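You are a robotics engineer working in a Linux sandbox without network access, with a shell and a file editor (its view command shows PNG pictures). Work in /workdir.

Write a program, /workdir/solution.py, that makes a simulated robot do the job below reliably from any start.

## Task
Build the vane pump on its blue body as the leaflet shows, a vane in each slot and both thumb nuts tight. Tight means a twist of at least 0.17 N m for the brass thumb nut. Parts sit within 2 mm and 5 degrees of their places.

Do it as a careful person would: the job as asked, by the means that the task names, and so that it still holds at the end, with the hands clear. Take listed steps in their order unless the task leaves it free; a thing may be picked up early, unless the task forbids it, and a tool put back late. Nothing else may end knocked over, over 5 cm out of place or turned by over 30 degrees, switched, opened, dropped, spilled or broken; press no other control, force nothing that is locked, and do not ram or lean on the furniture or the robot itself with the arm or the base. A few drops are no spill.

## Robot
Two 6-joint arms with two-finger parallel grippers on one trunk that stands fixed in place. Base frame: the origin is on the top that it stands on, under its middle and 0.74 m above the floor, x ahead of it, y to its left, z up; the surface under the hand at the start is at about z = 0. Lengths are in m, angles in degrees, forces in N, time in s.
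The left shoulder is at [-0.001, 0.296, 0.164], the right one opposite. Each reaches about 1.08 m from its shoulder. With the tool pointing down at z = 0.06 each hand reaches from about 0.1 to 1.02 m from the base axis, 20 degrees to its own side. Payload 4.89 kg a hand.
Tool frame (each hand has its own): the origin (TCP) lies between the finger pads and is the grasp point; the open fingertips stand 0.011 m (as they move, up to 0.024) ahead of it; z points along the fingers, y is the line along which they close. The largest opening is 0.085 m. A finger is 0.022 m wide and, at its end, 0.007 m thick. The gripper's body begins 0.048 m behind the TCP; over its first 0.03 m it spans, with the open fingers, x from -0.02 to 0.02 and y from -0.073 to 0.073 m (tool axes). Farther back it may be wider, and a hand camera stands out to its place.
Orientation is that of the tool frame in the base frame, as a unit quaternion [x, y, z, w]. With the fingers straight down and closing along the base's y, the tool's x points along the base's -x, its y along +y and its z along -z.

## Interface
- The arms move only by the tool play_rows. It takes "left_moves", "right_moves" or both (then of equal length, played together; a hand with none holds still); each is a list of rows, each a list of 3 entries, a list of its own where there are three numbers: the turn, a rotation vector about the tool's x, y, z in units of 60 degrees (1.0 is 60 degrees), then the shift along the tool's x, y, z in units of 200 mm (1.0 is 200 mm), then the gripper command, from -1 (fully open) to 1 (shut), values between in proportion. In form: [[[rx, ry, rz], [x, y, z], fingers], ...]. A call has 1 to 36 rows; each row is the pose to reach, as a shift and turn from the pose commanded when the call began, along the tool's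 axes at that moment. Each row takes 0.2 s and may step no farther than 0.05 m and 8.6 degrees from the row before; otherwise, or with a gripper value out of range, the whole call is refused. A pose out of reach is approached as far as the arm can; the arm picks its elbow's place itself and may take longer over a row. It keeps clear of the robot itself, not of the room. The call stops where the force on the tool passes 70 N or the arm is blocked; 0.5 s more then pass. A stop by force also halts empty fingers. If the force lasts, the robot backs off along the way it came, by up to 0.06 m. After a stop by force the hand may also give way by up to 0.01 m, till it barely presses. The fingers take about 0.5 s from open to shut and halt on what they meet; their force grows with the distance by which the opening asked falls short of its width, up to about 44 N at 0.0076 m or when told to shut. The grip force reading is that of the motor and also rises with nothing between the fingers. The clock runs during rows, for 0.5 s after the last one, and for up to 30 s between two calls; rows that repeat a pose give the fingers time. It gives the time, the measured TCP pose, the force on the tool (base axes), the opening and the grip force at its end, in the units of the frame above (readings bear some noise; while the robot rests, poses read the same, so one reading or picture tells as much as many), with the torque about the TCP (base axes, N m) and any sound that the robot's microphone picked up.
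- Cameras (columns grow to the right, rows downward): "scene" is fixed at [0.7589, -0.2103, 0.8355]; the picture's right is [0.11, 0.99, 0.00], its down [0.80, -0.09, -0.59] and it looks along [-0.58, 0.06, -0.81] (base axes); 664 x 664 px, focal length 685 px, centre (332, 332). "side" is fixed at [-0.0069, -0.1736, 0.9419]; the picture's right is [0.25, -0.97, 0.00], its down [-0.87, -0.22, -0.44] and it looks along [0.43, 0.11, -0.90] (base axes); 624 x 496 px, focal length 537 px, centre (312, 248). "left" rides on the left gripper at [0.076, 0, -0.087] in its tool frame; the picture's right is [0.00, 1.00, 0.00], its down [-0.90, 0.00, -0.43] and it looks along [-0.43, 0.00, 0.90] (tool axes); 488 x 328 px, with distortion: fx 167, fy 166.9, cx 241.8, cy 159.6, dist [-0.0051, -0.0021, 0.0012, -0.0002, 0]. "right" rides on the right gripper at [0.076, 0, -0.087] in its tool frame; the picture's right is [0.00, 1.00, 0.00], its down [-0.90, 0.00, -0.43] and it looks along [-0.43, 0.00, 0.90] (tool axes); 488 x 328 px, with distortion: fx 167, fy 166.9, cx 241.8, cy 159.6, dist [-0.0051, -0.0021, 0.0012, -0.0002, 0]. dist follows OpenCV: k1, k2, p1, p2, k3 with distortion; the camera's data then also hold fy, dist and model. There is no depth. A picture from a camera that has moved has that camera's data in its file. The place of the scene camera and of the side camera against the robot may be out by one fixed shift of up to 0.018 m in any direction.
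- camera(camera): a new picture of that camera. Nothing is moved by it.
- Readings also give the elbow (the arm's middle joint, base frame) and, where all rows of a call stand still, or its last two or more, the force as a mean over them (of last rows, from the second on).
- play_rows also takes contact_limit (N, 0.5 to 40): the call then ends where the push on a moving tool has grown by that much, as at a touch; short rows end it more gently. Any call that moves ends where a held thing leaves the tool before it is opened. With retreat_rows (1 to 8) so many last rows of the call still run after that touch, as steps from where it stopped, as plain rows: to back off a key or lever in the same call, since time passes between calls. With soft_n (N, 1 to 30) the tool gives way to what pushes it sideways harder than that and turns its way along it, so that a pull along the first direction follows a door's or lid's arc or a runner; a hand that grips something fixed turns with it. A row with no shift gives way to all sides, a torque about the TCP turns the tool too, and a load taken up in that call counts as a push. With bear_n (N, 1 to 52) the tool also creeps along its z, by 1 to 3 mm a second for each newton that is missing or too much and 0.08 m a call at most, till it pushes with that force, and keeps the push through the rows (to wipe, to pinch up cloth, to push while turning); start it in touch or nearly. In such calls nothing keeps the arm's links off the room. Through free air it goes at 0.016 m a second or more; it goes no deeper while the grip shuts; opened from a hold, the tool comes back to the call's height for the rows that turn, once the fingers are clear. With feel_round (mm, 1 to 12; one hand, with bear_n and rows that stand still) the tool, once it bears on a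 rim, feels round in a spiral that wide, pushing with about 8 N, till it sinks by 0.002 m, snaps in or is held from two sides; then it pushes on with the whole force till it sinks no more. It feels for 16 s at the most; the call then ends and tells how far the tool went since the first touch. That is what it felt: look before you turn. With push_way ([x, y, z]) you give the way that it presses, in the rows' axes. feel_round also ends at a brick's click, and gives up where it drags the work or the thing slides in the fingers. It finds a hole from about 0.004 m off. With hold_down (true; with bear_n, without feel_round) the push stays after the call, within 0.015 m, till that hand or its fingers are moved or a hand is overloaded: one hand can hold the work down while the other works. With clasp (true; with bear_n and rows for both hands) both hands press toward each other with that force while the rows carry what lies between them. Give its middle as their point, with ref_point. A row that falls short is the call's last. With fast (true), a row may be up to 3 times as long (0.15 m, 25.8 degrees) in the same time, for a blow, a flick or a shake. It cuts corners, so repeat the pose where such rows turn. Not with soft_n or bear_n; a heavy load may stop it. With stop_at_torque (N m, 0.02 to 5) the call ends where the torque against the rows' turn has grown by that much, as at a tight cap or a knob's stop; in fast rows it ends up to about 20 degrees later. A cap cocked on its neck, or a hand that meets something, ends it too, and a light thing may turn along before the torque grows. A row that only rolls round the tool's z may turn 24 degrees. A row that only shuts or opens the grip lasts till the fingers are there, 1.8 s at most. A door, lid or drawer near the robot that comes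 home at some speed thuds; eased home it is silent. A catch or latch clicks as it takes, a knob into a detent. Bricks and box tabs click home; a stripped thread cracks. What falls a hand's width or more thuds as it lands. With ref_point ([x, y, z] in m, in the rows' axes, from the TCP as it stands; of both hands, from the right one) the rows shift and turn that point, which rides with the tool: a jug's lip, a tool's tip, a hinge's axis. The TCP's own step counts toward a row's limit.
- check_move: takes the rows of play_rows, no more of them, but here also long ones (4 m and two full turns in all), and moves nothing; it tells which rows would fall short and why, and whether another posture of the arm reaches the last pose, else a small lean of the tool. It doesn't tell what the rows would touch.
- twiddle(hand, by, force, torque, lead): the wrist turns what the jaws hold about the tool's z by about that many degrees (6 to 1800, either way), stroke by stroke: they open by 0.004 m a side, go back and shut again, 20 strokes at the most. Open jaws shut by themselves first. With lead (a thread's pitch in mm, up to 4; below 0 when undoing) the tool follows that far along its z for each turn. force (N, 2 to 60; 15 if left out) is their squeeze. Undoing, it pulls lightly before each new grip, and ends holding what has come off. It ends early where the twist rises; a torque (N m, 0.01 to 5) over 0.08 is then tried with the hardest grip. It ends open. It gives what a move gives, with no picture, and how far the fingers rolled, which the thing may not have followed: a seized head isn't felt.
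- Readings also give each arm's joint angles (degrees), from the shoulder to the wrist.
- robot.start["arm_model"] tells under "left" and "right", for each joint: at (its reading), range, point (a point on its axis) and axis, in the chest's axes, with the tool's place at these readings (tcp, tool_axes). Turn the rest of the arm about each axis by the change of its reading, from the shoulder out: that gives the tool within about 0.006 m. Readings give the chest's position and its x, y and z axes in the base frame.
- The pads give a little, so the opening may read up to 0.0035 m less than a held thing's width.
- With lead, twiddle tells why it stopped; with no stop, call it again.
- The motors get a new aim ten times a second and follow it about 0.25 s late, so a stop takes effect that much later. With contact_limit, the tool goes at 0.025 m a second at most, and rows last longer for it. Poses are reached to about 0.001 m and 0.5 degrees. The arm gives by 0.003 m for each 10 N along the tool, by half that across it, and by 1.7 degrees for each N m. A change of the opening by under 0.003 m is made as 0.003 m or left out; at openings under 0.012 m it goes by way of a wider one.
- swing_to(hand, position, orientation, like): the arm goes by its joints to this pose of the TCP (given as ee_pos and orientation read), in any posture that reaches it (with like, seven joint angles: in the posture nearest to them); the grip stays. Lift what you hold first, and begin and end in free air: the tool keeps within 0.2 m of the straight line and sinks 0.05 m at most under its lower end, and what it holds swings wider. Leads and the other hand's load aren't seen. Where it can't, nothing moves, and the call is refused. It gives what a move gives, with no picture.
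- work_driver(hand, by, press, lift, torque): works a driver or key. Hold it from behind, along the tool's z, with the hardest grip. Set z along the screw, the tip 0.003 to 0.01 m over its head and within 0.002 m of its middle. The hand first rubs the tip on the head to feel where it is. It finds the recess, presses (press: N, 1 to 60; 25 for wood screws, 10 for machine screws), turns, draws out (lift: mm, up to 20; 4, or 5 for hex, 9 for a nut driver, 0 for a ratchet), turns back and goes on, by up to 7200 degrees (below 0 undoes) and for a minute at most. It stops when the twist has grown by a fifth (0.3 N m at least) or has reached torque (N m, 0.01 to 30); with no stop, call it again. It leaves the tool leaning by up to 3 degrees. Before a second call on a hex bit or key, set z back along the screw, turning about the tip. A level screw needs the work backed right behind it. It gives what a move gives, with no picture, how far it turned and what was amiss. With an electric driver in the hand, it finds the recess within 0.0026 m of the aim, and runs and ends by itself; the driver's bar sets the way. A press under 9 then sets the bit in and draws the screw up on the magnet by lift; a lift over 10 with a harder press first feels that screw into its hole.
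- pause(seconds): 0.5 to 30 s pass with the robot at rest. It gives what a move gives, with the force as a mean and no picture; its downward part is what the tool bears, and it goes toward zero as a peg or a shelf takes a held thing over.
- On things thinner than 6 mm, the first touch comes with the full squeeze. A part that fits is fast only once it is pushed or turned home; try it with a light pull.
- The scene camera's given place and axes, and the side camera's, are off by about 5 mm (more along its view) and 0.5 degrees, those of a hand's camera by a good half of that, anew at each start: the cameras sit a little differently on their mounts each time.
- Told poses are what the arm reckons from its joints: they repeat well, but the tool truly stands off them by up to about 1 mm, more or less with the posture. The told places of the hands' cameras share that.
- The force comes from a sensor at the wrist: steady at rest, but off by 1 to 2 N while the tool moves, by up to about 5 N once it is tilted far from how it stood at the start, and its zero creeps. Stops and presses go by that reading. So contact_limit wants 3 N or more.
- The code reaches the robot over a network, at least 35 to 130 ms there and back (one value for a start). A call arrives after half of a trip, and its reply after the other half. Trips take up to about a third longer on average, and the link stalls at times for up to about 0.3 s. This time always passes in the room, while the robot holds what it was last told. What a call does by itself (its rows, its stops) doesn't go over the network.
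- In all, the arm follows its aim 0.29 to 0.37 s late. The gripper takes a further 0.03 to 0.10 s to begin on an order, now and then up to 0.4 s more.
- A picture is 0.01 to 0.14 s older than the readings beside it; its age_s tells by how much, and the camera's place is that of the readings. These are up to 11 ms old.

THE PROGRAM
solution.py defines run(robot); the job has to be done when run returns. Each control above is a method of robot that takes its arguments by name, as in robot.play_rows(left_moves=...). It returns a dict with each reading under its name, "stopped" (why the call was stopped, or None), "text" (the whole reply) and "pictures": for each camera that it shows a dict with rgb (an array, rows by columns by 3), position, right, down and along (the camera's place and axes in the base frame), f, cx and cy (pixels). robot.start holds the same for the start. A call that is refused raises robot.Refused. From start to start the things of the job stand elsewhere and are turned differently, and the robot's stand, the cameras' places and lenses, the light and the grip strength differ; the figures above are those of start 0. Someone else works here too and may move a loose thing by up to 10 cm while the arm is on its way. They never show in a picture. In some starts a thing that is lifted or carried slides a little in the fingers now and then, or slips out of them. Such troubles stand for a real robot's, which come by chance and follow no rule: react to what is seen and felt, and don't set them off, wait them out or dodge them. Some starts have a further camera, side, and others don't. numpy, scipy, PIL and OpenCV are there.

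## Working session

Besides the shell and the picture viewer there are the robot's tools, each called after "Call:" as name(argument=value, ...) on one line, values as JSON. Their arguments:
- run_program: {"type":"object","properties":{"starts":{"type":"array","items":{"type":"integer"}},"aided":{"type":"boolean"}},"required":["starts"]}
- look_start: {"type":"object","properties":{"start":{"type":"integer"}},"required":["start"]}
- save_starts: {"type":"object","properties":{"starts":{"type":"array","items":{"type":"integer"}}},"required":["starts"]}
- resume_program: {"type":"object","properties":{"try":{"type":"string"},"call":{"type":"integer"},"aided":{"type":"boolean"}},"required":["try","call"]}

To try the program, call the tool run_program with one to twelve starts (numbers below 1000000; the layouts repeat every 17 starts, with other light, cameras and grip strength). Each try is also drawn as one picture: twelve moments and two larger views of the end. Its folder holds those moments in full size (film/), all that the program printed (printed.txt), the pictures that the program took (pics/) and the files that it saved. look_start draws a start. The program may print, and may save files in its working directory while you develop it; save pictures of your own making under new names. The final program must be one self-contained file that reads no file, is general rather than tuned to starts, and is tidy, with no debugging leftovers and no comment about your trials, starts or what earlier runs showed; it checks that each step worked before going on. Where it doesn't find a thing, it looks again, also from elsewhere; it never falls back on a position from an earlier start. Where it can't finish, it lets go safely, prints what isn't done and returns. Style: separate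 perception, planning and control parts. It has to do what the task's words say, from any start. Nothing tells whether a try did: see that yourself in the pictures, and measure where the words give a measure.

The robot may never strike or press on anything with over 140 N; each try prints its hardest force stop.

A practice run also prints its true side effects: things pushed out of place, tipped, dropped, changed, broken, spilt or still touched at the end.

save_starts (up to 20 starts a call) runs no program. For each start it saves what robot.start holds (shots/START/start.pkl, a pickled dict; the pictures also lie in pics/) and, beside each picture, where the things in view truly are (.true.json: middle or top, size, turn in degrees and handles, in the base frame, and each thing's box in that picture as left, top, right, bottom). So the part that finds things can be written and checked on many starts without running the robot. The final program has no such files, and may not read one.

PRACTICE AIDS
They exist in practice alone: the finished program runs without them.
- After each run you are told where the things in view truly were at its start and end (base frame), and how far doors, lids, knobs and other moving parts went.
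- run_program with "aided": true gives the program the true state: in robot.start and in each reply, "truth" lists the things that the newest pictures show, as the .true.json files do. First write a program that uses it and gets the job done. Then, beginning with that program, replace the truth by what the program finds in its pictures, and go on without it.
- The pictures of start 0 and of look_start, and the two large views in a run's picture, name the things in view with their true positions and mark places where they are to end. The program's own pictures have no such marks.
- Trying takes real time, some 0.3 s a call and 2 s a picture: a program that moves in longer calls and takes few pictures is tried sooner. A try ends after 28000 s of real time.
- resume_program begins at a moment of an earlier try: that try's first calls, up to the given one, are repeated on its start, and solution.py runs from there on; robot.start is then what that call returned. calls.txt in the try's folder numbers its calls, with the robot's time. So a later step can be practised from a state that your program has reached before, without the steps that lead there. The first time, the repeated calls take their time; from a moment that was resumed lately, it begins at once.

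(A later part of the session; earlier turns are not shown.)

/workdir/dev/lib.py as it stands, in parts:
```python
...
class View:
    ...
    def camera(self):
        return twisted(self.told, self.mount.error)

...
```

```bash
cd /workdir/dev && cat p1_shapes.py; ls /workdir/runs/038_start53/pics | tail -20
```

```text
"""Builds the vane pump: dowels, shaft, cam ring, rotor, vanes, cover and thumb nuts, in the leaflet's order.

Lengths are in mm and angles in degrees; poses are 4 x 4 matrices in the base frame.
The parts are GEOMETRY (shapes), PERCEPTION (pictures to poses), CONTROL (the hands),
PLANNING (grasps, ways and the choice of hand) and THE JOB (the steps with their checks).
"""
import copy
import functools
import itertools
from dataclasses import dataclass, field

import cv2
import numpy as np
from scipy import fft
from scipy.spatial import ConvexHull
from scipy.spatial.transform import Rotation

# ====================================================================================== GEOMETRY

EDGE_SPACING = 1.8
ORIGIN = np.eye(4)


def pose(x=0.0, y=0.0, z=0.0, yaw=0.0, pitch=0.0, roll=0.0):
    result = np.eye(4)
    result[:3, :3] = Rotation.from_euler("ZYX", [yaw, pitch, roll], degrees=True).as_matrix()
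    result[:3, 3] = x, y, z
    return result


def shifted(frame, x=0.0, y=0.0, z=0.0):
    return pose(x, y, z) @ frame


def at_height(frame, z):
    return shifted(frame, z=z - frame[2, 3])


def inverse(frame):
    return np.linalg.inv(frame)


def transform(frame, points):
    return np.asarray(points, float) @ frame[:3, :3].T + frame[:3, 3]


def place_of(frame):
    return frame[:3, 3].copy()


def spot_of(frame):
    return frame[:2, 3].copy()


def yaw_of(frame):
    return float(np.degrees(np.arctan2(frame[1, 0], frame[0, 0])))


def turn_of(frame):
    return Rotation.from_matrix(frame[:3, :3]).as_rotvec(degrees=True)


def tilt_of(frame):
    return float(np.degrees(np.arccos(np.clip(frame[2, 2], -1, 1))))


def wrapped(angle, period=360.0):
    return (angle + period / 2) % period - period / 2


def polar(radius, angle):
    return radius * np.array([np.cos(np.radians(angle)), np.sin(np.radians(angle))])


def length(vector):
    return float(np.linalg.norm(vector))


def apart(one, other):
    """How far two spots or poses lie from each other, seen from above."""
    return length(np.subtract(*(item[:2, 3] if np.ndim(item) == 2 else item[:2] for item in (one, other))))


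def left_of(vectors):
    return np.stack([-vectors[..., 1], vectors[..., 0]], -1)


class Disc:
    def __init__(self, radius, centre=(0.0, 0.0)):
        self.radius, self.centre = radius, np.array(centre, float)

    def distance(self, xy):
        return np.hypot(xy[..., 0] - self.centre[0], xy[..., 1] - self.centre[1]) - self.radius

    def rim(self, start=0.0, end=360.0):
        count = max(4, int(np.radians(end - start) * self.radius / min(EDGE_SPACING, self.radius / 2.5)))
        normals = polar(1.0, start + (np.arange(count) + 0.5) / count * (end - start)).T
        return self.centre + self.radius * normals, left_of(normals)

    def uprights(self, eye):
        away = eye[:2] - self.centre
        if length(away) <= self.radius:
            return np.zeros((0, 2))
        bearing = np.degrees(np.arctan2(away[1], away[0]))
        half = np.degrees(np.arccos(self.radius / length(away)))
        return self.centre + polar(self.radius, bearing + np.array([-half, half])).T


class Polygon:
    """A convex outline with its corners in counter-clockwise order."""

    def __init__(self, corners):
        self.corners = np.array(corners, float)
        self.sides = np.roll(self.corners, -1, 0) - self.corners
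        self.normals = -left_of(self.sides) / np.linalg.norm(self.sides, axis=1, keepdims=True)

    def distance(self, xy):
        return (xy @ self.normals.T - (self.corners * self.normals).sum(1)).max(-1)

    def rim(self):
        points, tangents = [], []
        for corner, side in zip(self.corners, self.sides):
            span = length(side)
            count = max(3, int(span / (EDGE_SPACING if span < 60 else 2 * EDGE_SPACING)))
            points.append(corner + np.linspace(1.2 / span, 1 - 1.2 / span, count)[:, None] * side)
            tangents.append(np.tile(side / span, (count, 1)))
        return np.vstack(points), np.vstack(tangents)

    def uprights(self, eye):
        return self.corners


def rectangle(size_x, size_y, centre=(0.0, 0.0), angle=0.0):
    corners = np.array([[1, 1], [-1, 1], [-1, -1], [1, -1]]) * [size_x / 2, size_y / 2]
    return Polygon(corners @ pose(yaw=angle)[:2, :2].T + centre)


def hexagon(across_flats, centre=(0.0, 0.0)):
    return Polygon(polar(across_flats / np.sqrt(3), 30 + 60 * np.arange(6)).T + centre)


class Prism:
    """Outlines less holes, drawn up between two heights. Marks are further lines on its top."""

    def __init__(self, low, high, outlines, holes=(), marks=(), rims=(0.5, 1.0), sides=0.7):
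        self.low, self.high, self.outlines, self.holes = low, high, list(outlines), list(holes)
        self.side_weight = sides
        points, tangents = (np.vstack(part) for part in zip(*(s.rim() for s in self.outlines + self.holes)))
        on_rim = abs(self.distance(points)) < 0.01
        points, tangents = points[on_rim], tangents[on_rim]
        self.centre = (points.min(0) + points.max(0)) / 2
        self.radius = np.linalg.norm(points - self.centre, axis=1).max() + 1.5
        lines = [(points, tangents, low, rims[0]), (points, tangents, high, rims[1])]
        lines += [(*mark, high, 1.0) for mark in marks]
        self.rims = np.vstack([np.c_[p, np.full(len(p), z), t, np.zeros(len(p)), np.full(len(p), weight)]
                               for p, t, z, weight in lines])

    def distance(self, xy):
        return np.max([np.min([s.distance(xy) for s in self.outlines], 0)] + [-h.distance(xy) for h in self.holes], 0)

    def points(self):
        """Points on its rims and, more thinly, on the walls between them."""
        foot = self.rims[self.rims[:, 2] == self.low, :3]
        walls = [foot[::3] + [0, 0, rise] for rise in np.arange(10, self.high - self.low - 4, 10)]
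        return np.vstack([self.rims[:, :3], *walls])

    def edges(self, eye):
        """Rows of point, tangent and weight for the rims and for the upright edges seen from the eye."""
        feet = np.vstack([s.uprights(eye) for s in self.outlines + self.holes])
        feet = feet[abs(self.distance(feet)) < 0.01]
        heights = np.arange(self.low + 1.5, self.high - 1.0, 1.3 * EDGE_SPACING)
        uprights = [[*foot, z, 0, 0, 1, self.side_weight] for foot in feet for z in heights]
        return np.vstack([self.rims, np.reshape(uprights, (-1, 7))])

    def hides(self, points, eye, margin):
        ray = eye - points
        rise = np.where(abs(ray[:, 2]) < 1e-6, 1e-6, ray[:, 2])
        levels = np.array([[self.low - margin], [self.high + margin]])
        crossings = np.sort((levels - points[:, 2]) / rise, axis=0)
        run = np.maximum(np.linalg.norm(ray[:, :2], axis=1), 1e-6)
        nearest = ((self.centre - points[:, :2]) * ray[:, :2]).sum(1) / run ** 2
        miss = np.linalg.norm(points[:, :2] + nearest[:, None] * ray[:, :2] - self.centre, axis=1)
        half = np.sqrt(np.maximum((self.radius + margin) ** 2 - miss ** 2, 0)) / run
        clear = (max(margin, 0) * 2) / np.linalg.norm(ray, axis=1)
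        first = np.max([crossings[0], nearest - half, clear], 0)
        last = np.min([crossings[1], nearest + half, np.ones(len(points))], 0)
        hidden = last > first
        steps = first[hidden, None] + np.linspace(0, 1, 12) ** 1.5 * (last - first)[hidden, None]
        samples = points[hidden, None, :2] + steps[..., None] * ray[hidden, None, :2]
        hidden[hidden] = self.distance(samples).min(1) < margin
        return hidden


class Solid:
    """A shape made of prisms. A steel rod on its side mirrors the bench in its flanks and shows as a thinner gleam,
    which is made for the bearing at which its upper side lies in its own frame."""

    def __init__(self, *prisms, gleam=None):
        self.prisms, self.gleam = prisms, gleam
        self.height = max(prism.high for prism in prisms)
        self.points = np.vstack([prism.points() for prism in prisms])
        self.middle = np.array([0, 0, self.height / 2])
        self.radius = float(np.linalg.norm(self.points[:, :2], axis=1).max())

    def core(self):
        """Points all through its inside."""
        step = 1.0 if self.radius < 20 else 3.0
        across = np.arange(-round(self.radius / step), round(self.radius / step) + 1) * step
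        grid = np.stack(np.meshgrid(across, across, np.arange(1.2, self.height, step)), -1).reshape(-1, 3)
        return grid[self.distance(grid) < -1.1]

    def look(self, place):
        """The shape that the eye makes out at this pose."""
        if self.gleam is None or abs(place[2, 2]) > 0.8:
            return self
        return self.gleam(5 * round(np.degrees(np.arctan2(place[2, 1], place[2, 0])) / 5))

    def upper_side(self, place):
        """Points just under the faces that look upward at this pose."""
        upper = self.core[self.distance(self.core + (2.6 if self.radius < 20 else 7.0) * place[2, :3]) > 0]
        return upper[::len(upper) // 150 + 1]

    def hides(self, points, eye, margin):
        return np.any([prism.hides(points, eye, margin) for prism in self.prisms], 0)

    def distance(self, points):
        return np.min([np.max([p.distance(points[:, :2]), points[:, 2] - p.high, p.low - points[:, 2]], 0)
                       for p in self.prisms], 0)

    def edges(self, eye, faint=False):
        rows = np.vstack([prism.edges(eye) for prism in self.prisms])
        rows = rows[(rows[:, 6] > 0) | faint]
        return rows[~self.hides(rows[:, :3], eye, -0.15)]

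    def flipped(self, place):
        """The pose in which it takes up the same room with its ends changed over."""
        return place @ pose(z=self.height, pitch=180)

    def resting(self, turn):
        """Its pose on the bench when turned this way, with its middle over the origin."""
        return shifted(turn, *-transform(turn, self.middle)[:2], -transform(turn, self.points)[:, 2].min())


@functools.lru_cache(maxsize=None)
def dowel_gleam(_):
    return Solid(Prism(CHAMFER, 48 - CHAMFER, [Disc(2.5)], rims=(0.7, 0.7), sides=1))


@functools.lru_cache(maxsize=None)
def shaft_gleam(up):
    return Solid(Prism(CHAMFER, 33, [Disc(4.5, polar(1.8, up))], rims=(1, 0), sides=0.6),
                 Prism(33.2, 56.8, [rectangle(0.2, 8.8, polar(7.4, up), up)], rims=(1.5, 1.5), sides=0.7),
                 Prism(57, 96 - CHAMFER, [Disc(4.0, polar(1.6, up))], rims=(0, 1), sides=0.6))


# The parts, each in a frame with its origin in the middle of its foot.
EAR_CIRCLE = 45.6
STUDS = [polar(EAR_CIRCLE, angle) for angle in (20, 200)]
DOWEL_HOLES = [polar(EAR_CIRCLE, angle) for angle in (110, 305)]
PLATE_TOP, BODY_TOP, RING_TOP, COVER_TOP, STUD_TOP = 7.5, 40.0, 66.0, 75.0, 85.8
DOWEL_FOOT, SHAFT_FOOT, VANE_CIRCLE, CHAMFER = 26.0, 8.0, 20.2, 0.6
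FLANGE = [Disc(39.9)] + [Disc(9.25, ear) for ear in STUDS + DOWEL_HOLES]
EAR_HOLES = [Disc(4.35, ear) for ear in STUDS + DOWEL_HOLES]
PORTS = [Disc(radius).rim(angle - 34, angle + 34) for radius in (20.5, 25.4) for angle in (0, 180)]
BOLTS = [Disc(5.0, (x, y)) for x in (-52.6, 52.6) for y in (-52.6, 52.6)]
FITTINGS = [rectangle(22, 12, polar(49, angle), angle) for angle in (160, 250)]

BODY = Solid(
    Prism(0, PLATE_TOP, [rectangle(121.2, 121.2)], rims=(0, 0.6), sides=0),
    Prism(PLATE_TOP, PLATE_TOP + 4, BOLTS, rims=(0, 0.2), sides=0),
    Prism(15, 27, FITTINGS, rims=(0, 0), sides=0),
    Prism(PLATE_TOP, BODY_TOP - CHAMFER, FLANGE, [Disc(7.05)] + [Disc(4.0, hole) for hole in DOWEL_HOLES], PORTS,
          rims=(0, 1), sides=0),
    *[Prism(BODY_TOP, STUD_TOP - CHAMFER / 2, [Disc(3.3, stud)], rims=(0, 0.3), sides=0.4) for stud in STUDS])
RING = Solid(Prism(0, 26.0, FLANGE, [Disc(31.4, (0, 3.3))] + EAR_HOLES))
COVER = Solid(Prism(0, 8.5, FLANGE, EAR_HOLES, rims=(0.3, 1)),
              Prism(8.5, 24.8, [Disc(13.4)], [Disc(6.45)], rims=(0, 1), sides=0.3))
SLOTS = [rectangle(20, 5.9, polar(22, angle), angle) for angle in range(0, 360, 60)]
ROTOR = Solid(Prism(0, 26.0, [Disc(26.7)], [hexagon(15.5)] + SLOTS, rims=(0.3, 1), sides=0.4))
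NUT = Solid(Prism(0, 8, [Disc(7.8)], [Disc(4.5)], rims=(0.6, 0), sides=0.6),
            Prism(8, 20.9, [Disc(10.6)], [Disc(4.5)], rims=(0.4, 1)))
DOWEL = Solid(Prism(0, 48, [Disc(3.3)], rims=(0.7, 1), sides=0),
              Prism(CHAMFER, 48 - CHAMFER, [Disc(3.85)], rims=(0.4, 0), sides=1), gleam=dowel_gleam)
SHAFT = Solid(Prism(0, 33, [Disc(6.85)], rims=(0.5, 0), sides=1),
              Prism(33, 57, [hexagon(15.0)], rims=(0.3, 0.7), sides=0.7),
              Prism(57, 96, [Disc(6.1)], rims=(0, 1), sides=1), gleam=shaft_gleam)
VANE = Solid(Prism(0, 26, [rectangle(14.8, 4.9)], rims=(1, 1), sides=1))

# The wooden holder, with the places of what stands in it.
HOLDER_FLOOR, HOLDER_TOP = 5.0, 14.0
HOLDER_DOWELS = [pose(x, 40, HOLDER_FLOOR) for x in (-48, 48)]
HOLDER_SHAFT = pose(0, 40, HOLDER_FLOOR)
HOLDER_VANES = [pose(x, y, HOLDER_FLOOR) for y in (-8, -46) for x in (-48, 0, 48)]
HOLDER = Solid(Prism(0, HOLDER_TOP, [rectangle(140, 130)],
                     [rectangle(16, 6, place_of(p)[:2]) for p in HOLDER_VANES]
                     + [Disc(4.5, place_of(p)[:2]) for p in HOLDER_DOWELS] + [Disc(7.3, place_of(HOLDER_SHAFT)[:2])],
                     rims=(0.3, 0.6), sides=0.3))


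def fingertips(opening):
    """How far the fingertips stand ahead of the TCP at this opening."""
    return np.sqrt(57.5 ** 2 - (opening / 2 - 5.7) ** 2) - 33.0


def box_corners(x, y, z):
    return np.array(list(itertools.product(x, y, z)), float)


def gripper_hulls(opening):
    """Convex pieces of the gripper in the tool frame, each as its corner points."""
    half, tip = opening / 2, fingertips(opening)
    finger = [
        box_corners((-11, 11), (half, half + 7.5), (tip - 38, tip)),
        np.vstack([box_corners((-8, 8), (half + 5, half + 12), (tip - 8,)),
                   box_corners((-13.5, 13.5), (half + 2, half + 16), (tip - 36, tip - 50))]),
        np.vstack([box_corners((-19.5, 19.5), (half + 1.5, half + 13), (tip - 38, tip - 50)),
                   box_corners((-19.5, 19.5), (7, 20), (-82,))]),
        np.vstack([box_corners((-13.5, 13.5), (half + 10, half + 31), (tip - 46, tip - 56)),
                   box_corners((-13.5, 13.5), (half / 6 + 50, half / 6 + 66), (-78,))]),
    ]
    palm = np.vstack([box_corners((-20, 20), (-18, 18), (-48.5,)), box_corners((-33, 33), (-35, 35), (-85, -110))])
    return finger + [piece * [1, -1, 1] for piece in finger] + [palm]


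CAMERA_HOUSING = box_corners((30, 104), (-24, 24), (-76, -125))


@functools.lru_cache(maxsize=None)
def gripper_shape(opening):
    """The corners of the gripper with its camera, and the planes of its convex pieces."""
    pieces = gripper_hulls(opening) + [CAMERA_HOUSING]
    return np.vstack(pieces), [np.unique(ConvexHull(piece).equations.round(6), axis=0) for piece in pieces]
962_left.json
962_left.png
970_right.json
970_right.png
973_right.json
973_right.png
976_right.json
976_right.png
979_right.json
979_right.png
982_right.json
982_right.png
985_right.json
985_right.png
989_right.json
989_right.png
994_right.json
994_right.png
997_right.json
997_right.png
```

```bash
cd /workdir/dev && cat t28.py; grep "stroke" /workdir/runs/038_start53/dev.txt | cut -c1-200; sed -n 1,80p p4_planning.py
```

```text
import re,glob,numpy as np,collections
rows=[]
for f in sorted(glob.glob('/workdir/runs/03[2-7]_start*/dev.txt')):
    step=None; plan=None; ins=None
    for l in open(f):
        if l.startswith('=='): step=' '.join(l.split()[1:3])
        if l.startswith('  plan'): plan=l
        if 'in hand' in l: ih=l
        if 'inspected' in l and step.startswith('vane'):
            m=re.search(r'T d=\[(.*?)\] yaw=(\S+)',l)
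            if not m: continue
            d=np.array(list(map(float,m[1].split())))
            g=re.search(r'goal \[(.*?)\] \[(.*?)\] drop (\S+) leans (\S+)',plan)
            goal=np.array(list(map(float,g[1].split())))
            by=round((goal[1]-55)/100)*100+55
            u=goal[:2]-[290,by]; r=np.linalg.norm(goal[:2]+d[:2]-[290,by])
            rows.append((f.split('/')[-2],step,r,float(m[2]),g[3],g[4]))
by=collections.defaultdict(list)
for r in rows: by[r[1]].append(r[2])
for k,v in sorted(by.items()): print(k,len(v),np.sort(v).round(1))
for r in rows:
    if r[2]>22.3 or abs(r[3])>3: print(r)
 1558.0 r stroke 80.0: p=[289.55 155.67 108.84] yaw=95.91 F=[-0.5 -0.2  0.1] M=[ 0.07 -0.09 -0.01] w=11.9 g=20.5 
 1573.2 r stroke 80.0: p=[289.43 156.01 108.74] yaw=95.68 F=[-0.2 -0.9  0.6] M=[ 0.15 -0.07 -0.01] w=11.9 g=21.3 
 1588.4 r stroke 80.0: p=[289.83 155.89 108.7 ] yaw=96.00 F=[ 0.1 -0.2 -0.5] M=[ 0.03 -0.03  0.02] w=11.9 g=20.7 
 1597.1 r stroke 80.0: p=[289.52 155.91 108.64] yaw=95.91 F=[-0.2 -0.7  0. ] M=[ 0.12 -0.08  0.  ] w=11.9 g=20.7 


# ====================================================================================== PLANNING

CLEAR_HEIGHT = 116.0
LOOK_HEIGHT, TRAVEL_HEIGHT, SURVEY_HEIGHT = 140.0, 150.0, 200.0
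FRONT_LIMIT, HOLE_PLAY, DRAG_LENGTH = 400.0, 1.6, 24.0
ALL_ROUND = tuple(range(0, 360, 30))
UPRIGHT, ON_SIDE, ON_FACE, UPSIDE_DOWN = ORIGIN, pose(pitch=90), pose(roll=90), pose(pitch=180)


@dataclass(frozen=True, eq=False)
class Kind:
    """How a sort of part is gripped and seated.

    The fingertips come down to grip_height, at one of the grip_yaws; room is what the open fingers add to the width,
    and drop how far above its seat it may be let go. It looks the same after a turn by symmetry (0 if round).
    For a part that has fallen: the attitudes in which it comes to rest, each with such a turn, and the holds
    (heights, width and yaws, none if round) at which the pads can meet it.
    """
    name: str
    solid: Solid
    width: float
    grip_height: float
    symmetry: int
    spread: tuple
    attitudes: tuple
    holds: tuple
    grip_yaws: tuple = ALL_ROUND
    two_ended: bool = False
    room: float = 16.0
    drop: int = 0

    @property
    def thin(self):
        return self.width < 15

    def grasp(self, yaw, lean):
        """The tool's pose in the part's frame."""
        return pose(z=self.grip_height, yaw=yaw, pitch=lean) @ pose(z=fingertips(self.width)) @ DOWN

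    def opening(self, width):
        return min(width + self.room, FULL_OPENING)

    def righted(self, place):
        """The same pose, told with the upper end up where the ends are alike."""
        return self.solid.flipped(place) if self.two_ended and tilt_of(place) > 90 else place


RING_YAWS = (155, 335, 72.5, 252.5, 145, 325, 165, 345)
DOWELS = Kind("dowel", DOWEL, 7.8, 34.0, 0, ROUND, ((UPRIGHT, 0), (ON_SIDE, 180)),
              (((24, 32, 16, 40, 8), 7.8, ()),), two_ended=True)
SHAFTS = Kind("shaft", SHAFT, 12.0, 76.0, 60, GUIDED, ((UPRIGHT, 60), (UPSIDE_DOWN, 60), (ON_SIDE, 360)),
              (((45,), 16.5, ()), ((74, 86), 12.0, ()), ((16,), 13.8, ())))
RINGS = Kind("cam ring", RING, 80.0, 12.0, 360, FLAT, ((UPRIGHT, 360),), (((20,), 80.0, RING_YAWS),), RING_YAWS)
ROTORS = Kind("rotor", ROTOR, 53.4, 18.0, 60, FLAT, ((UPRIGHT, 60), (ON_SIDE, 180)),
              (((20, 6), 53.4, ()),), ALL_ROUND[1::2], two_ended=True, drop=16)
VANES = Kind("vane", VANE, 4.9, 16.0, 180, GUIDED, ((UPRIGHT, 180), (ON_FACE, 180), (ON_SIDE, 180)),
             (((19, 7, 22, 4, 13), 4.9, (0, 180)), ((19, 7, 22, 4, 13), 14.8, (90, 270))), (0, 180),
             two_ended=True, room=12.0, drop=19)
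COVERS = Kind("cover", COVER, 27.5, 13.0, 360, FLAT, ((UPRIGHT, 360),), (((21,), 27.5, ()),), room=20.0)
NUTS = Kind("thumb nut", NUT, 21.4, 9.0, 0, ROUND, ((UPRIGHT, 0), (UPSIDE_DOWN, 0), (ON_SIDE, 360)),
            (((17, 12), 21.4, ()),))
HOLDER_SLOTS = {DOWELS: HOLDER_DOWELS, SHAFTS: [HOLDER_SHAFT], VANES: HOLDER_VANES}


@dataclass(frozen=True, eq=False)
class Step:
    """One part to fit, in the body's frame: its seat, the height at which its foot first meets the pump,
    the height from which on it is guided, and the spot on its top that tells whether it is home."""
    name: str
    kind: Kind
    seat: np.ndarray
    entry: float
    guided: float
    spot: tuple


def askew_in(kind, slot, depth):
    """The poses in which a part may stay askew in a slot this deep: a rod leans, and a vane hangs by a corner."""
```

```bash
cd /workdir/dev && python t28.py; sed -n 80,175p p4_planning.py
```

```text
vane 1 19 [20.  20.  20.  20.  20.  20.  20.  20.  21.  21.  21.  21.  21.1 22.
 22.  23.  23.  29.  58.3]
vane 2 19 [19.7 19.7 19.7 19.8 19.8 20.3 20.5 20.6 20.6 20.6 20.6 20.6 20.6 20.6
 20.6 21.1 25.6 43.5 51.3]
vane 3 19 [18.8 19.2 19.7 19.7 19.7 19.7 19.7 19.7 20.3 20.6 20.6 20.6 20.6 20.6
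 20.6 21.1 22.  43.6 51.8]
vane 4 19 [20.  20.  20.  20.  20.  20.  20.  20.  20.  20.  20.  20.  20.  21.
 21.  21.  22.  29.  58.4]
vane 5 19 [19.7 19.7 19.7 19.7 19.7 19.7 19.8 19.8 19.8 20.2 20.2 20.6 20.6 20.6
 20.6 21.1 21.1 43.8 78.9]
vane 6 18 [18.9 19.3 19.7 19.7 19.7 19.7 19.7 20.2 20.2 20.3 20.6 20.6 20.6 20.6
 20.6 21.  43.5 78.5]
('033_start33', 'vane 1', np.float64(23.040427513394793), 5.0, '12', '0')
('033_start38', 'vane 1', np.float64(58.30266717741138), -0.0, '12', '0')
('033_start38', 'vane 2', np.float64(51.27185290195783), 1.0, '12', '0')
('033_start38', 'vane 3', np.float64(51.84650904352191), -0.0, '12', '0')
('033_start38', 'vane 4', np.float64(58.35925376493431), -0.0, '12', '0')
('033_start38', 'vane 5', np.float64(78.88726196287966), 2.0, '12', '0')
('033_start38', 'vane 6', np.float64(78.52898191113903), -0.0, '12', '0')
('033_start40', 'vane 1', np.float64(29.02757654369376), -1.0, '12', '0')
('033_start40', 'vane 2', np.float64(43.47183110935172), 0.0, '12', '0')
('033_start40', 'vane 3', np.float64(43.562830486551285), -2.0, '12', '0')
('033_start40', 'vane 4', np.float64(28.990001724732615), -1.0, '12', '0')
('033_start40', 'vane 5', np.float64(43.84610016865809), -1.0, '12', '0')
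('033_start40', 'vane 6', np.float64(43.46401385054075), 0.0, '12', '0')
('037_start53', 'vane 2', np.float64(25.55077298243634), 1.0, '12', '0')
('037_start54', 'vane 1', np.float64(22.99003479771182), -3.0, '12', '1')
('037_start56', 'vane 6', np.float64(21.013864470867773), -4.0, '12', '0')
    """The poses in which a part may stay askew in a slot this deep: a rod leans, and a vane hangs by a corner."""
    if kind is VANES:
        corners = {angle: polar(8.2, -2 * angle) for angle in range(14, 83, 6)}
        return [slot @ pose(yaw=side) @ pose(x, 0, depth + z, pitch=angle) @ pose(x=-7.4)
                for side in (0, 180) for angle, (x, z) in corners.items()]
    poses, radius = [], kind.solid.points[kind.solid.points[:, 2] < depth, 0].max()
    for tilt in np.arange(11, 30, 240 / kind.solid.height):
        cosine, sine = polar(1.0, tilt)
        sunk = min((2 * radius * (1 - cosine) + HOLE_PLAY) / sine, depth / cosine)
        leaning = pose(radius + HOLE_PLAY / 2, 0, depth, pitch=tilt) @ pose(-radius, 0, -sunk)
        poses += [slot @ pose(yaw=bearing) @ leaning @ pose(yaw=-bearing)
                  for bearing in np.linspace(0, 360, round(1.5 * kind.solid.height * sine), endpoint=False)]
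    return poses


def is_alike(kind, place, other):
    """Whether a part lies about the same way at two poses."""
    miss = transform(place, kind.solid.middle) - transform(other, kind.solid.middle)
    alignment = place[:3, 2] @ other[:3, 2]
    return length(miss) < 4 and (abs(alignment) if kind.two_ended else alignment) > 0.98


def leaflet_steps():
    steps = [Step(f"dowel {n + 1}", DOWELS, pose(*hole, DOWEL_FOOT), BODY_TOP, BODY_TOP - 1.4, (0, 0, 48))
             for n, hole in enumerate(DOWEL_HOLES)]
    steps += [Step("shaft", SHAFTS, pose(z=SHAFT_FOOT), BODY_TOP, BODY_TOP - 15, (0, 0, 96)),
              Step("cam ring", RINGS, pose(z=BODY_TOP), STUD_TOP, BODY_TOP + 4, (*polar(35, 252), 26)),
              Step("rotor", ROTORS, pose(z=BODY_TOP), SHAFT_FOOT + 96, RING_TOP - 6, (*polar(28, 90), 26))]
    steps += [Step(f"vane {n + 1}", VANES, pose(*polar(VANE_CIRCLE, 60 * n), BODY_TOP, 60 * n), RING_TOP, RING_TOP - 5,
                   (7, 0, 26)) for n in range(6)]
    steps += [Step("cover", COVERS, pose(z=RING_TOP), SHAFT_FOOT + 96, RING_TOP + 3, (*polar(30, 252), 9))]
    steps += [Step(f"thumb nut {n + 1}", NUTS, pose(*stud, COVER_TOP), STUD_TOP, STUD_TOP - 1.5, (0, 0, 21))
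              for n, stud in enumerate(STUDS)]
    return steps


STEPS = leaflet_steps()


@dataclass
class Plan:
    """How a hand moves a part: the tool's pose in the part's frame, the width between the pads,
    the part's pose at the end, and the height above that at which the hand lets go."""
    hand: Hand
    kind: Kind
    grasp: np.ndarray
    width: float
    goal: np.ndarray
    drop: float = 0.0

    @property
    def opening(self):
        return self.kind.opening(self.width)

    @property
    def held(self):
        """The part's pose while the hand holds it."""
        return self.hand.tool @ inverse(self.grasp)

    @property
    def carrying_height(self):
        """The tool's height at which the part passes over everything, however the hand is turned on the way."""
        points = transform(inverse(self.grasp), self.kind.solid.points)
        below = np.linalg.norm(points, axis=1).max() if lean_of(self.grasp) > 18 else points[:, 2].max()
        return max(TRAVEL_HEIGHT, CLEAR_HEIGHT + below)


def clearance(tool, opening, obstacles):
    """About how far the gripper stays from the bench and from these (solid, pose) pairs."""
    corners, hulls = gripper_shape(round(opening))
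    corners = transform(tool, corners)
    gap = corners[:, 2].min()
    for solid, place in obstacles:
        if gap > 0 and apart(place, tool) < solid.radius + 200:
            points = transform(inverse(tool) @ place, solid.points)
            gap = min(gap, solid.distance(transform(inverse(place), corners)).min(),
                      *((points @ planes[:, :3].T + planes[:, 3]).max(1).min() for planes in hulls))
    return float(gap)


def awkwardness(hand, tool):
    """Lower for an easy wrist, and for a hand that keeps back from what stands at the bench's far side."""
    front = transform(tool, gripper_shape(40)[0])[:, 0].max()
    return abs(hand.twist(tool)) / 60 + max(0.0, front - FRONT_LIMIT) / 15


def cheapest_first(options):
    return [option for _, option in sorted(options, key=lambda pair: pair[0])]


# ---- from the bench to the seat

def grasps(hand, kind, place, obstacles, leans):
    """The grasps of a standing part that touch nothing known, the easiest first."""
    options, opening = [], kind.opening(kind.width)
    for yaw, lean in itertools.product(kind.grip_yaws, leans):
```

```bash
cd /workdir/dev && awk '$2>1030 && $2<1058' /workdir/runs/037_start53/calls.txt; awk '/== vane 2/,/== vane 3/' /workdir/runs/037_start53/dev.txt | grep -v '^\[{' | cut -c1-210 | sed -n 5,30p
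cat > /workdir/solution.py <<'EOF'
import numpy as np
def run(robot):
    for cam in ("left", "scene"):
        r = robot.camera(camera=cam)
        print(cam, r["time_s"], [(np.round(np.array(t["centre"]) * 1000, 1).tolist(), t["yaw"], t["tilt"]) for t in r["truth"] if t["name"] in ("carbon vane", "slotted rotor") and t["centre"][2] > 0.04])
EOF
```

```text
611 1031.0 s play_rows
612 1033.9 s play_rows
613 1034.0 s camera
614 1035.3 s play_rows
615 1037.6 s play_rows
616 1038.8 s play_rows
617 1040.5 s play_rows
618 1040.9 s check_move
619 1042.0 s play_rows
620 1043.5 s play_rows
621 1047.0 s play_rows
622 1048.1 s play_rows
623 1049.2 s play_rows
624 1050.3 s play_rows
625 1051.4 s play_rows
626 1052.6 s play_rows
627 1053.7 s play_rows
628 1055.0 s play_rows
629 1056.3 s play_rows
630 1057.8 s play_rows
631 1057.9 s camera
 1024.6 l shut: p=[204.29 -36.59  45.21] yaw=-93.40 F=[0.4 0.3 0.1] M=[-0.05  0.08  0.01] w=5.1 g=29.7 
  in hand 107 T d=[ 0.7  0.7 -0.2] yaw=-1 tilt=1
  in hand 108 T d=[ 0.3  0.8 -0.5] yaw=-0 tilt=1
  before entry False [ 0.04 -0.42 28.32] [0.31 0.5  0.05]
 1037.6 l inserted foot [-0.35  0.05 11.72] [0.31 0.5  0.05]: p=[306.96 144.81  91.93] yaw=-29.66 F=[ 0.7  0.5 -0.2] M=[-0.08  0.11 -0.02] w=4.9 g=29.3 
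 1038.8 l opened: p=[306.96 144.91  91.93] yaw=-29.66 F=[0.5 0.5 0. ] M=[-0.09  0.09 -0.02] w=16.7 g=0.1 
 1048.1 l       push 1 miss [ 0.35 -0.33  7.12]: p=[313.66 140.81  93.33] yaw=-29.66 F=[0.  0.7 0. ] M=[-0.1   0.01 -0.02] w=0.0 g=25.4 
 1049.2 l       push 2 miss [-0.75 -0.63  5.02]: p=[312.56 140.51  91.23] yaw=-29.66 F=[0.3 0.5 0.1] M=[-0.07  0.07  0.  ] w=0.0 g=25.9 
 1050.3 l       push 3 miss [ 0.35 -0.43  4.22]: p=[313.66 140.71  90.43] yaw=-29.66 F=[0.  0.4 0.1] M=[-0.06  0.01 -0.01] w=0.0 g=25.7 
 1051.4 l       push 4 miss [-0.05  0.67  2.92]: p=[313.26 141.81  89.13] yaw=-29.66 F=[0.2 0.2 2.6] M=[-0.1   0.07 -0.02] w=0.0 g=21.7 
 1052.6 l       push 5 miss [-0.05  0.67  2.92]: p=[313.26 141.81  89.13] yaw=-29.66 F=[-0.5  1.   6.1] M=[-0.08  0.12 -0.01] w=0.0 g=21.8 
 1053.7 l       push 6 miss [-0.25  0.67  2.82]: p=[313.06 141.81  89.03] yaw=-29.66 F=[ 0.2  3.4 10.9] M=[-0.09  0.05 -0.01] w=0.0 g=21.8 
 1055.0 l pressed, proud -1.18: p=[313.16 141.01  89.03] yaw=-29.66 F=[-0.1  1.1  0. ] M=[-0.17  0.   -0.02] w=0.0 g=26.6 
  inspected 109 [-0.01 -0.01  0.  ] [-0.02  0.    0.  ] 0.26 7 T d=[ 5.  -2.7  0. ] yaw=1 tilt=0
== vane 3 
```

Call:
resume_program(try="037_start53", call=617, aided=true)

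```text
start 53: the program crashed; ended at 1041 s after 1 calls; force stops 0; side effects: none; picture: runs/039_start53/film.png
truly, at the start (base frame, m): pump dowel middle [0.259, 0.056, 0.029], turned 176.0 degrees; pump dowel middle [0.253, -0.039, 0.029], turned 176.0 degrees; hex drive shaft middle [0.256, 0.008, 0.053], turned -94.0 degrees; slotted rotor middle [0.243, 0.382, 0.013], turned -116.0 degrees; carbon vane middle [0.173, 0.062, 0.018], turned -94.0 degrees; carbon vane middle [0.17, 0.014, 0.018], turned -94.0 degrees; carbon vane middle [0.167, -0.034, 0.018], turned -94.0 degrees; carbon vane middle [0.211, 0.06, 0.018], turned -94.0 degrees; carbon vane middle [0.208, 0.012, 0.018], turned -94.0 degrees; carbon vane middle [0.205, -0.036, 0.018], turned -94.0 degrees; black cam ring middle [0.057, 0.161, 0.013], turned 45.0 degrees; pump cover middle [0.395, 0.309, 0.013], turned -149.0 degrees; brass thumb nut middle [0.383, 0.195, 0.011], turned -46.0 degrees; brass thumb nut middle [0.434, -0.053, 0.011], turned -8.0 degrees; vane holder middle [0.216, 0.011, 0.007], turned -94.0 degrees; vane pump leaflet middle [0.61, 0.197, 0.133], turned -84.0 degrees
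truly, at the end (base frame, m): pump dowel middle [0.253, 0.129, 0.05], turned 175.0 degrees; pump dowel middle [0.333, 0.17, 0.05], turned -180.0 degrees; hex drive shaft middle [0.29, 0.155, 0.056], turned -90.0 degrees; slotted rotor middle [0.29, 0.155, 0.053], turned -90.0 degrees; carbon vane middle [0.173, 0.062, 0.018], turned -94.0 degrees; carbon vane middle [0.17, 0.014, 0.018], turned -94.0 degrees; carbon vane middle [0.167, -0.034, 0.018], turned -94.0 degrees; carbon vane middle [0.2, 0.066, 0.021], turned -170.0 degrees; carbon vane middle [0.29, 0.133, 0.053], turned -90.0 degrees; carbon vane middle [0.312, 0.142, 0.053], turned -29.0 degrees; black cam ring middle [0.293, 0.155, 0.053], turned -90.0 degrees; pump cover middle [0.395, 0.309, 0.013], turned -149.0 degrees; brass thumb nut middle [0.383, 0.195, 0.011], turned -46.0 degrees; brass thumb nut middle [0.434, -0.053, 0.011], turned -8.0 degrees; vane holder middle [0.216, 0.011, 0.007], turned -94.0 degrees; vane pump leaflet middle [0.61, 0.197, 0.133], turned -84.0 degrees
Traceback (most recent call last):
  File "solution.py", line 5, in run
    print(cam, r["time_s"], [(np.round(np.array(t["centre"]) * 1000, 1).tolist(), t["yaw"], t["tilt"]) for t in r["truth"] if t["name"] in ("carbon vane", "slotted rotor") and t["centre"][2] > 0.04])
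               ~^^^^^^^^^^
KeyError: 'time_s'
```

View /workdir/runs/038_start53/film.png

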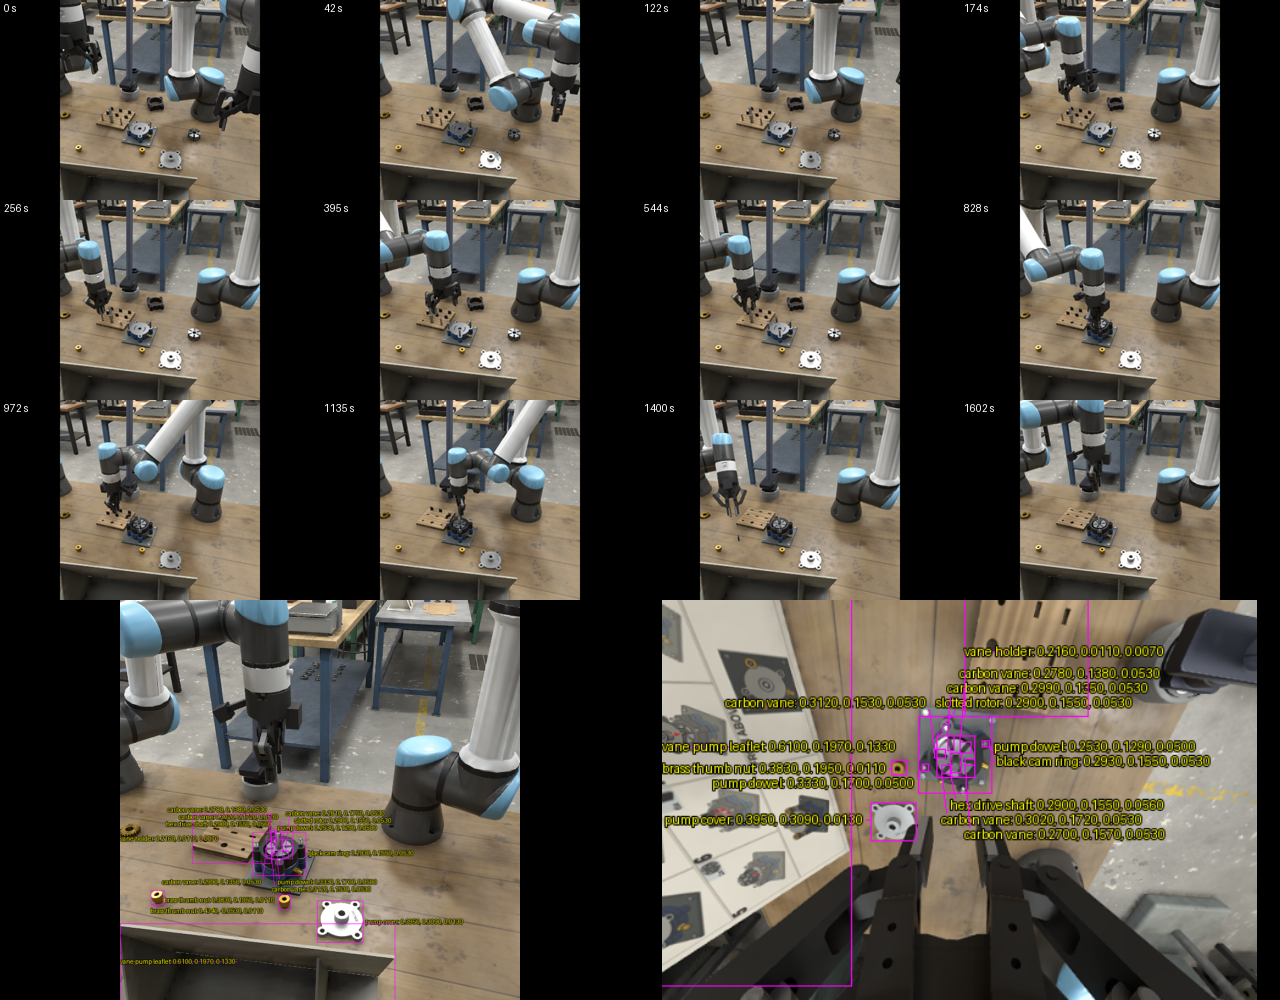

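```bash
cd /workdir/dev && sed -n 175,420p p4_planning.py
```

```text
    for yaw, lean in itertools.product(kind.grip_yaws, leans):
        grasp = kind.grasp(yaw, lean)
        if hand.may_reach(place @ grasp) and clearance(place @ grasp, opening, [(kind.solid, place)]) > 1.5:
            gap = clearance(place @ grasp, opening, obstacles)
            if gap > 1.5:
                options.append((awkwardness(hand, place @ grasp) + max(0.0, 7 - gap) + abs(lean), grasp))
    return cheapest_first(options)


def seatings(hand, kind, seat, grasp, obstacles):
    """A plan for each turn of the seat at which the hand has room to let go."""
    goals = [seat @ pose(yaw=yaw) for yaw in range(0, 360, kind.symmetry or 30)]
    for goal in sorted(goals, key=lambda goal: awkwardness(hand, goal @ grasp)):
        for drop in range((kind.drop + 1) * hand.may_reach(goal @ grasp)):
            tool = shifted(goal, z=drop) @ grasp
            if min(clearance(tool, opening, obstacles) for opening in (kind.width, kind.opening(kind.width))) > 1.5:
                yield Plan(hand, kind, grasp, kind.width, goal, drop)
                break


def fittings(hand, kind, place, seat, obstacles, leans):
    for grasp in grasps(hand, kind, place, obstacles, leans)[:16]:
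        yield from itertools.islice(seatings(hand, kind, seat, grasp, obstacles), 3)


def within_reach(plan, place):
    """Whether the arm can take the part at this pose and bring it to the plan's goal."""
    first, last = shifted(place, z=-2) @ plan.grasp, shifted(plan.goal, z=plan.drop) @ plan.grasp
    over_first, over_last = (at_height(tool, plan.carrying_height) for tool in (first, last))
    return plan.hand.reaches(over_first, first, over_first, over_last, last)


def centred(kind, grasp):
    """The grasp once the shut fingers have brought a standing part to their middle and in line with their pads."""
    grip = pose(z=kind.grip_height, yaw=180 * round(tool_yaw(grasp) / 180) if kind is VANES else tool_yaw(grasp))
    tool = inverse(grip) @ grasp
    return grip @ pose(tool[0, 3], 0, tool[2, 3], pitch=np.degrees(np.arctan2(-tool[0, 2], -tool[2, 2]))) @ DOWN


def plan_touch(hand, spot, obstacles):
    """The tool's pose with the shut fingertips on this spot, or None."""
    options = []
    for yaw, lean in itertools.product(range(0, 360, 15), (0, 8, 16)):
        tool = pose(*spot, yaw, lean) @ pose(z=fingertips(0)) @ DOWN
        if hand.may_reach(tool):
            gap = clearance(shifted(tool, z=5 + lean / 4), 0, obstacles)
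            if gap > 1.5:
                options.append((awkwardness(hand, tool) + max(0.0, 4 - gap) + lean, tool))
    return next((tool for tool in cheapest_first(options)[:40] if hand.reaches(at_height(tool, TRAVEL_HEIGHT), tool)), None)


# ---- from wherever a part lies to a free spot

PAD_POSTURES = ((0, 0), (0, 8), (0, -8), (20, 11), (-20, -11), (-35, -11), (35, 11), (55, 11), (35, -11), (-35, 11))
PAD_DEPTHS = (8.0, 5.0, 3.3, 1.7)


def holds_at(kind, place):
    """Where the pads can meet a part in this attitude: frames in the part's own with y from pad to pad, and widths."""
    up = place[2, :3]
    level = np.degrees(np.arctan2(up[1], up[0]))
    round_yaws = ALL_ROUND if abs(up[2]) > 0.94 else (level, level + 180)
    holds = [(pose(z=z, yaw=yaw), width) for heights, width, yaws in kind.holds for z in heights
             for yaw in yaws or round_yaws]
    if kind.solid.height < 50:
        yaw = 90 * round(level / 90) if kind is VANES else level
        holds += [(pose(*kind.solid.middle, yaw, roll=roll), kind.solid.height) for roll in (90, -90)]
    return [(hold, width) for hold, width in holds if abs(up @ hold[:3, 1]) < 0.45]


def pinches(hand, kind, place, obstacles):
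    """The grasps of a part in any attitude that touch nothing known, as hold, width and grasp, the surest first.

    A leaning hand takes the part with the lowest corner of its pads, so that it can turn it on the way.
    """
    options = []
    for (hold, width), (lean, across) in itertools.product(holds_at(kind, place), PAD_POSTURES):
        down = -(place @ hold)[2, :3]
        upright = hold @ pose(pitch=np.degrees(np.arctan2(down[0], down[2])))
        for depth in PAD_DEPTHS:
            grasp = upright @ pose(z=depth, pitch=lean) @ pose(across, 0, -fingertips(width))
            tool, opening = place @ grasp, kind.opening(width)
            if not hand.may_reach(tool):
                break
            if clearance(tool, opening, [(kind.solid, place)] + obstacles) > 0.4:
                cramped = max(0.0, 3.4 - clearance(shifted(tool, z=3), opening, obstacles))
                off_middle = length(place_of(hold) - kind.solid.middle)
                cost = (awkwardness(hand, tool) / 2 + 2 * cramped + off_middle / 10 + 8 / depth + abs(across) / 10
                        + 3 * (width == kind.solid.height))
                options.append((cost, (hold, width, grasp)))
                break
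    return cheapest_first(options)


def free_spots(hands, body, solid, near, obstacles):
    """Spots on the bench round the pump with room for a part, the roomiest and nearest to a place first."""
    options = []
    for x, y in itertools.product(range(160, 401, 40), range(-280, 281, 40)):
        spot = np.array([x, body[1, 3] + y])
        room = min(other.distance(transform(inverse(at), [[*spot, 3]]))[0] for other, at in obstacles)
        reaching = sum(290 < length(spot - hand.base) < 860 for hand in hands)
        if reaching and room > solid.radius + 22 and x + max(solid.radius, solid.height / 2) < LEAFLET_FOOT - 25:
            options.append((apart(spot, near) - 3 * min(room, 90) - 150 * reaching, spot))
    return cheapest_first(options)


def can_be_stood_up(hand, kind, place, obstacles):
    """Whether the hand has room to lean toward the upper end of a part that lies at this pose."""
    bearing = np.degrees(np.arctan2(place[1, 2], place[0, 2]))
    tools = (pose(*transform(place, kind.solid.middle)[:2], 10, bearing + 180 * end, 55) @ pose(z=24) @ DOWN
             for end in range(1 + kind.two_ended))
    return any(hand.may_reach(tool) and clearance(shifted(tool, z=10), 35, obstacles) > 6 for tool in tools)


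def settings_down(hand, kind, hold, width, grasp, tilt, spots, obstacles):
    """Plans that set a held part on one of the spots, with its axis this far from upright."""
    turns = [pose(pitch=pitch) @ inverse(at_height(hold, 0)) for pitch in (0, 90, 180, 270)]
    spare = 3.0 if tilt == 0 else -3.0
    for turn in turns:
        rest = kind.solid.resting(turn)
        if (abs(tilt_of(kind.righted(rest)) - tilt) < 1 and lean_of(rest @ grasp) < 58
                and clearance(shifted(rest, z=-spare) @ grasp, width, []) > 0):
            for spot in spots:
                goals = [pose(*spot, 0, yaw) @ rest for yaw in ALL_ROUND]
                goals = cheapest_first((awkwardness(hand, goal @ grasp), goal) for goal in goals
                                       if hand.may_reach(goal @ grasp))
                clear = (goal for goal in goals if (tilt != 90 or can_be_stood_up(hand, kind, goal, obstacles))
                         and clearance(shifted(goal, z=10) @ grasp, kind.opening(width), obstacles) > 6
                         and gap_to(kind.solid, goal, obstacles) > 15)
                yield from (Plan(hand, kind, grasp, width, goal) for goal in itertools.islice(clear, 2))


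def relocations(hand, kind, place, grips, tilt, spots, obstacles):
    """Plans for these grips. A part that is held far from its middle sags, so that it can't be stood up that way."""
    for hold, width, grasp in grips:
        if tilt or tilt_of(place) < 45 or length(place_of(hold) - kind.solid.middle) < 20:
            yield from itertools.islice(settings_down(hand, kind, hold, width, grasp, tilt, spots, obstacles), 4)


def straightenings(hand, kind, under_top, upright, obstacles):
    """Plans for the open fingers to come down round a leaning rod's top and to push it over its hole."""
    way = place_of(inverse(upright) @ under_top)
    for off, side, rise in itertools.product((0, 15, -15, 30, -30), (90, -90), (0, 6)):
        grasp = pose(z=rise) @ kind.grasp(np.degrees(np.arctan2(way[1], way[0])) + side + off, 0)
        plan = Plan(hand, kind, grasp, kind.width + 8, upright)
        if all(hand.may_reach(at @ grasp) and clearance(at @ grasp, plan.opening, obstacles) > 2
               for at in (under_top, upright)):
            yield plan


def drags(hand, kind, place, obstacles):
    """Plans that draw a part toward the open with the shut fingertips on its top, for when no grip has room."""
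    def gap(share, bearing):
        return gap_to(kind.solid, shifted(place, *polar(share * DRAG_LENGTH, bearing)), obstacles)

    middle, top = transform(place, kind.solid.middle), transform(place, kind.solid.points)[:, 2].max()
    bearings = cheapest_first((-gap(1, bearing) - gap(2, bearing) / 4, bearing) for bearing in range(0, 360, 15)
                              if min(gap(0.3, bearing), gap(0.6, bearing), gap(1, bearing)) > gap(0, 0) - 1)
    for bearing, ahead, lean, yaw in itertools.product(bearings[:5], (0, 5), (0, 15, 30), (0, 180, 90, 270, 45, 135, 225, 315)):
        tip = pose(*(middle[:2] + polar(ahead, bearing)), top, bearing + yaw, lean)
        grasp = inverse(place) @ tip @ pose(z=fingertips(0)) @ DOWN
        goal = shifted(place, *polar(DRAG_LENGTH, bearing))
        if all(hand.may_reach(at @ grasp) and clearance(shifted(at, z=1 + lean / 5) @ grasp, 0, obstacles) > 0.5
               for at in (place, goal)):
            yield Plan(hand, kind, grasp, 0.0, goal)


# ---- where to look from

def viewpoints(hand, spot, height, yaws, obstacles):
    """The poses within reach from which the hand's camera sees this spot on the bench, the easiest first."""
    options, leeway = [], min(60.0, 12 + height / 3)
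    for yaw, off in itertools.product(yaws, (0, -leeway, leeway)):
        tool = tool_pose(*(spot + polar(50 + off, yaw)), height, yaw)
        if hand.may_reach(tool) and keeps_off_leaflet(transform(tool, gripper_shape(FULL_OPENING)[0])):
            options.append((awkwardness(hand, tool) + abs(off) / 20, tool))
    return (tool for tool in cheapest_first(options)[:8]
            if (height >= LOOK_HEIGHT or clearance(tool, FULL_OPENING, obstacles) > 12)
            and hand.reaches(at_height(tool, max(height, TRAVEL_HEIGHT + 30)), tool))


def calibration_poses(hand, spot):
    """Poses round a spot with the wrist turned three ways, which show where the camera sits on the tool."""
    for twist, ahead in ((-110, 0), (-110, 60), (0, 60), (0, 0), (110, 0), (110, 60)):
        yaw = hand.heading(tool_pose(*spot, 0, 0)) + twist
        away = spot + polar(ahead, yaw) - hand.base
        tool = tool_pose(*(hand.base + away * max(1.0, 260 / length(away))), LOOK_HEIGHT, yaw)
        if hand.reaches(tool):
            yield tool


def search_spots(trail, body):
    """Spots to look at for a lost part: along its trail, then all over the work area from there outward."""
    grid = [np.array([x, body[1, 3] + y]) for x in (150, 290, 430) for y in range(-450, 451, 150)]
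    spots = []
    for spot in trail + sorted(grid, key=lambda spot: min(apart(spot, near) for near in trail)):
        if all(apart(spot, earlier) > 85 for earlier in spots):
            spots.append(spot)
    return spots
```

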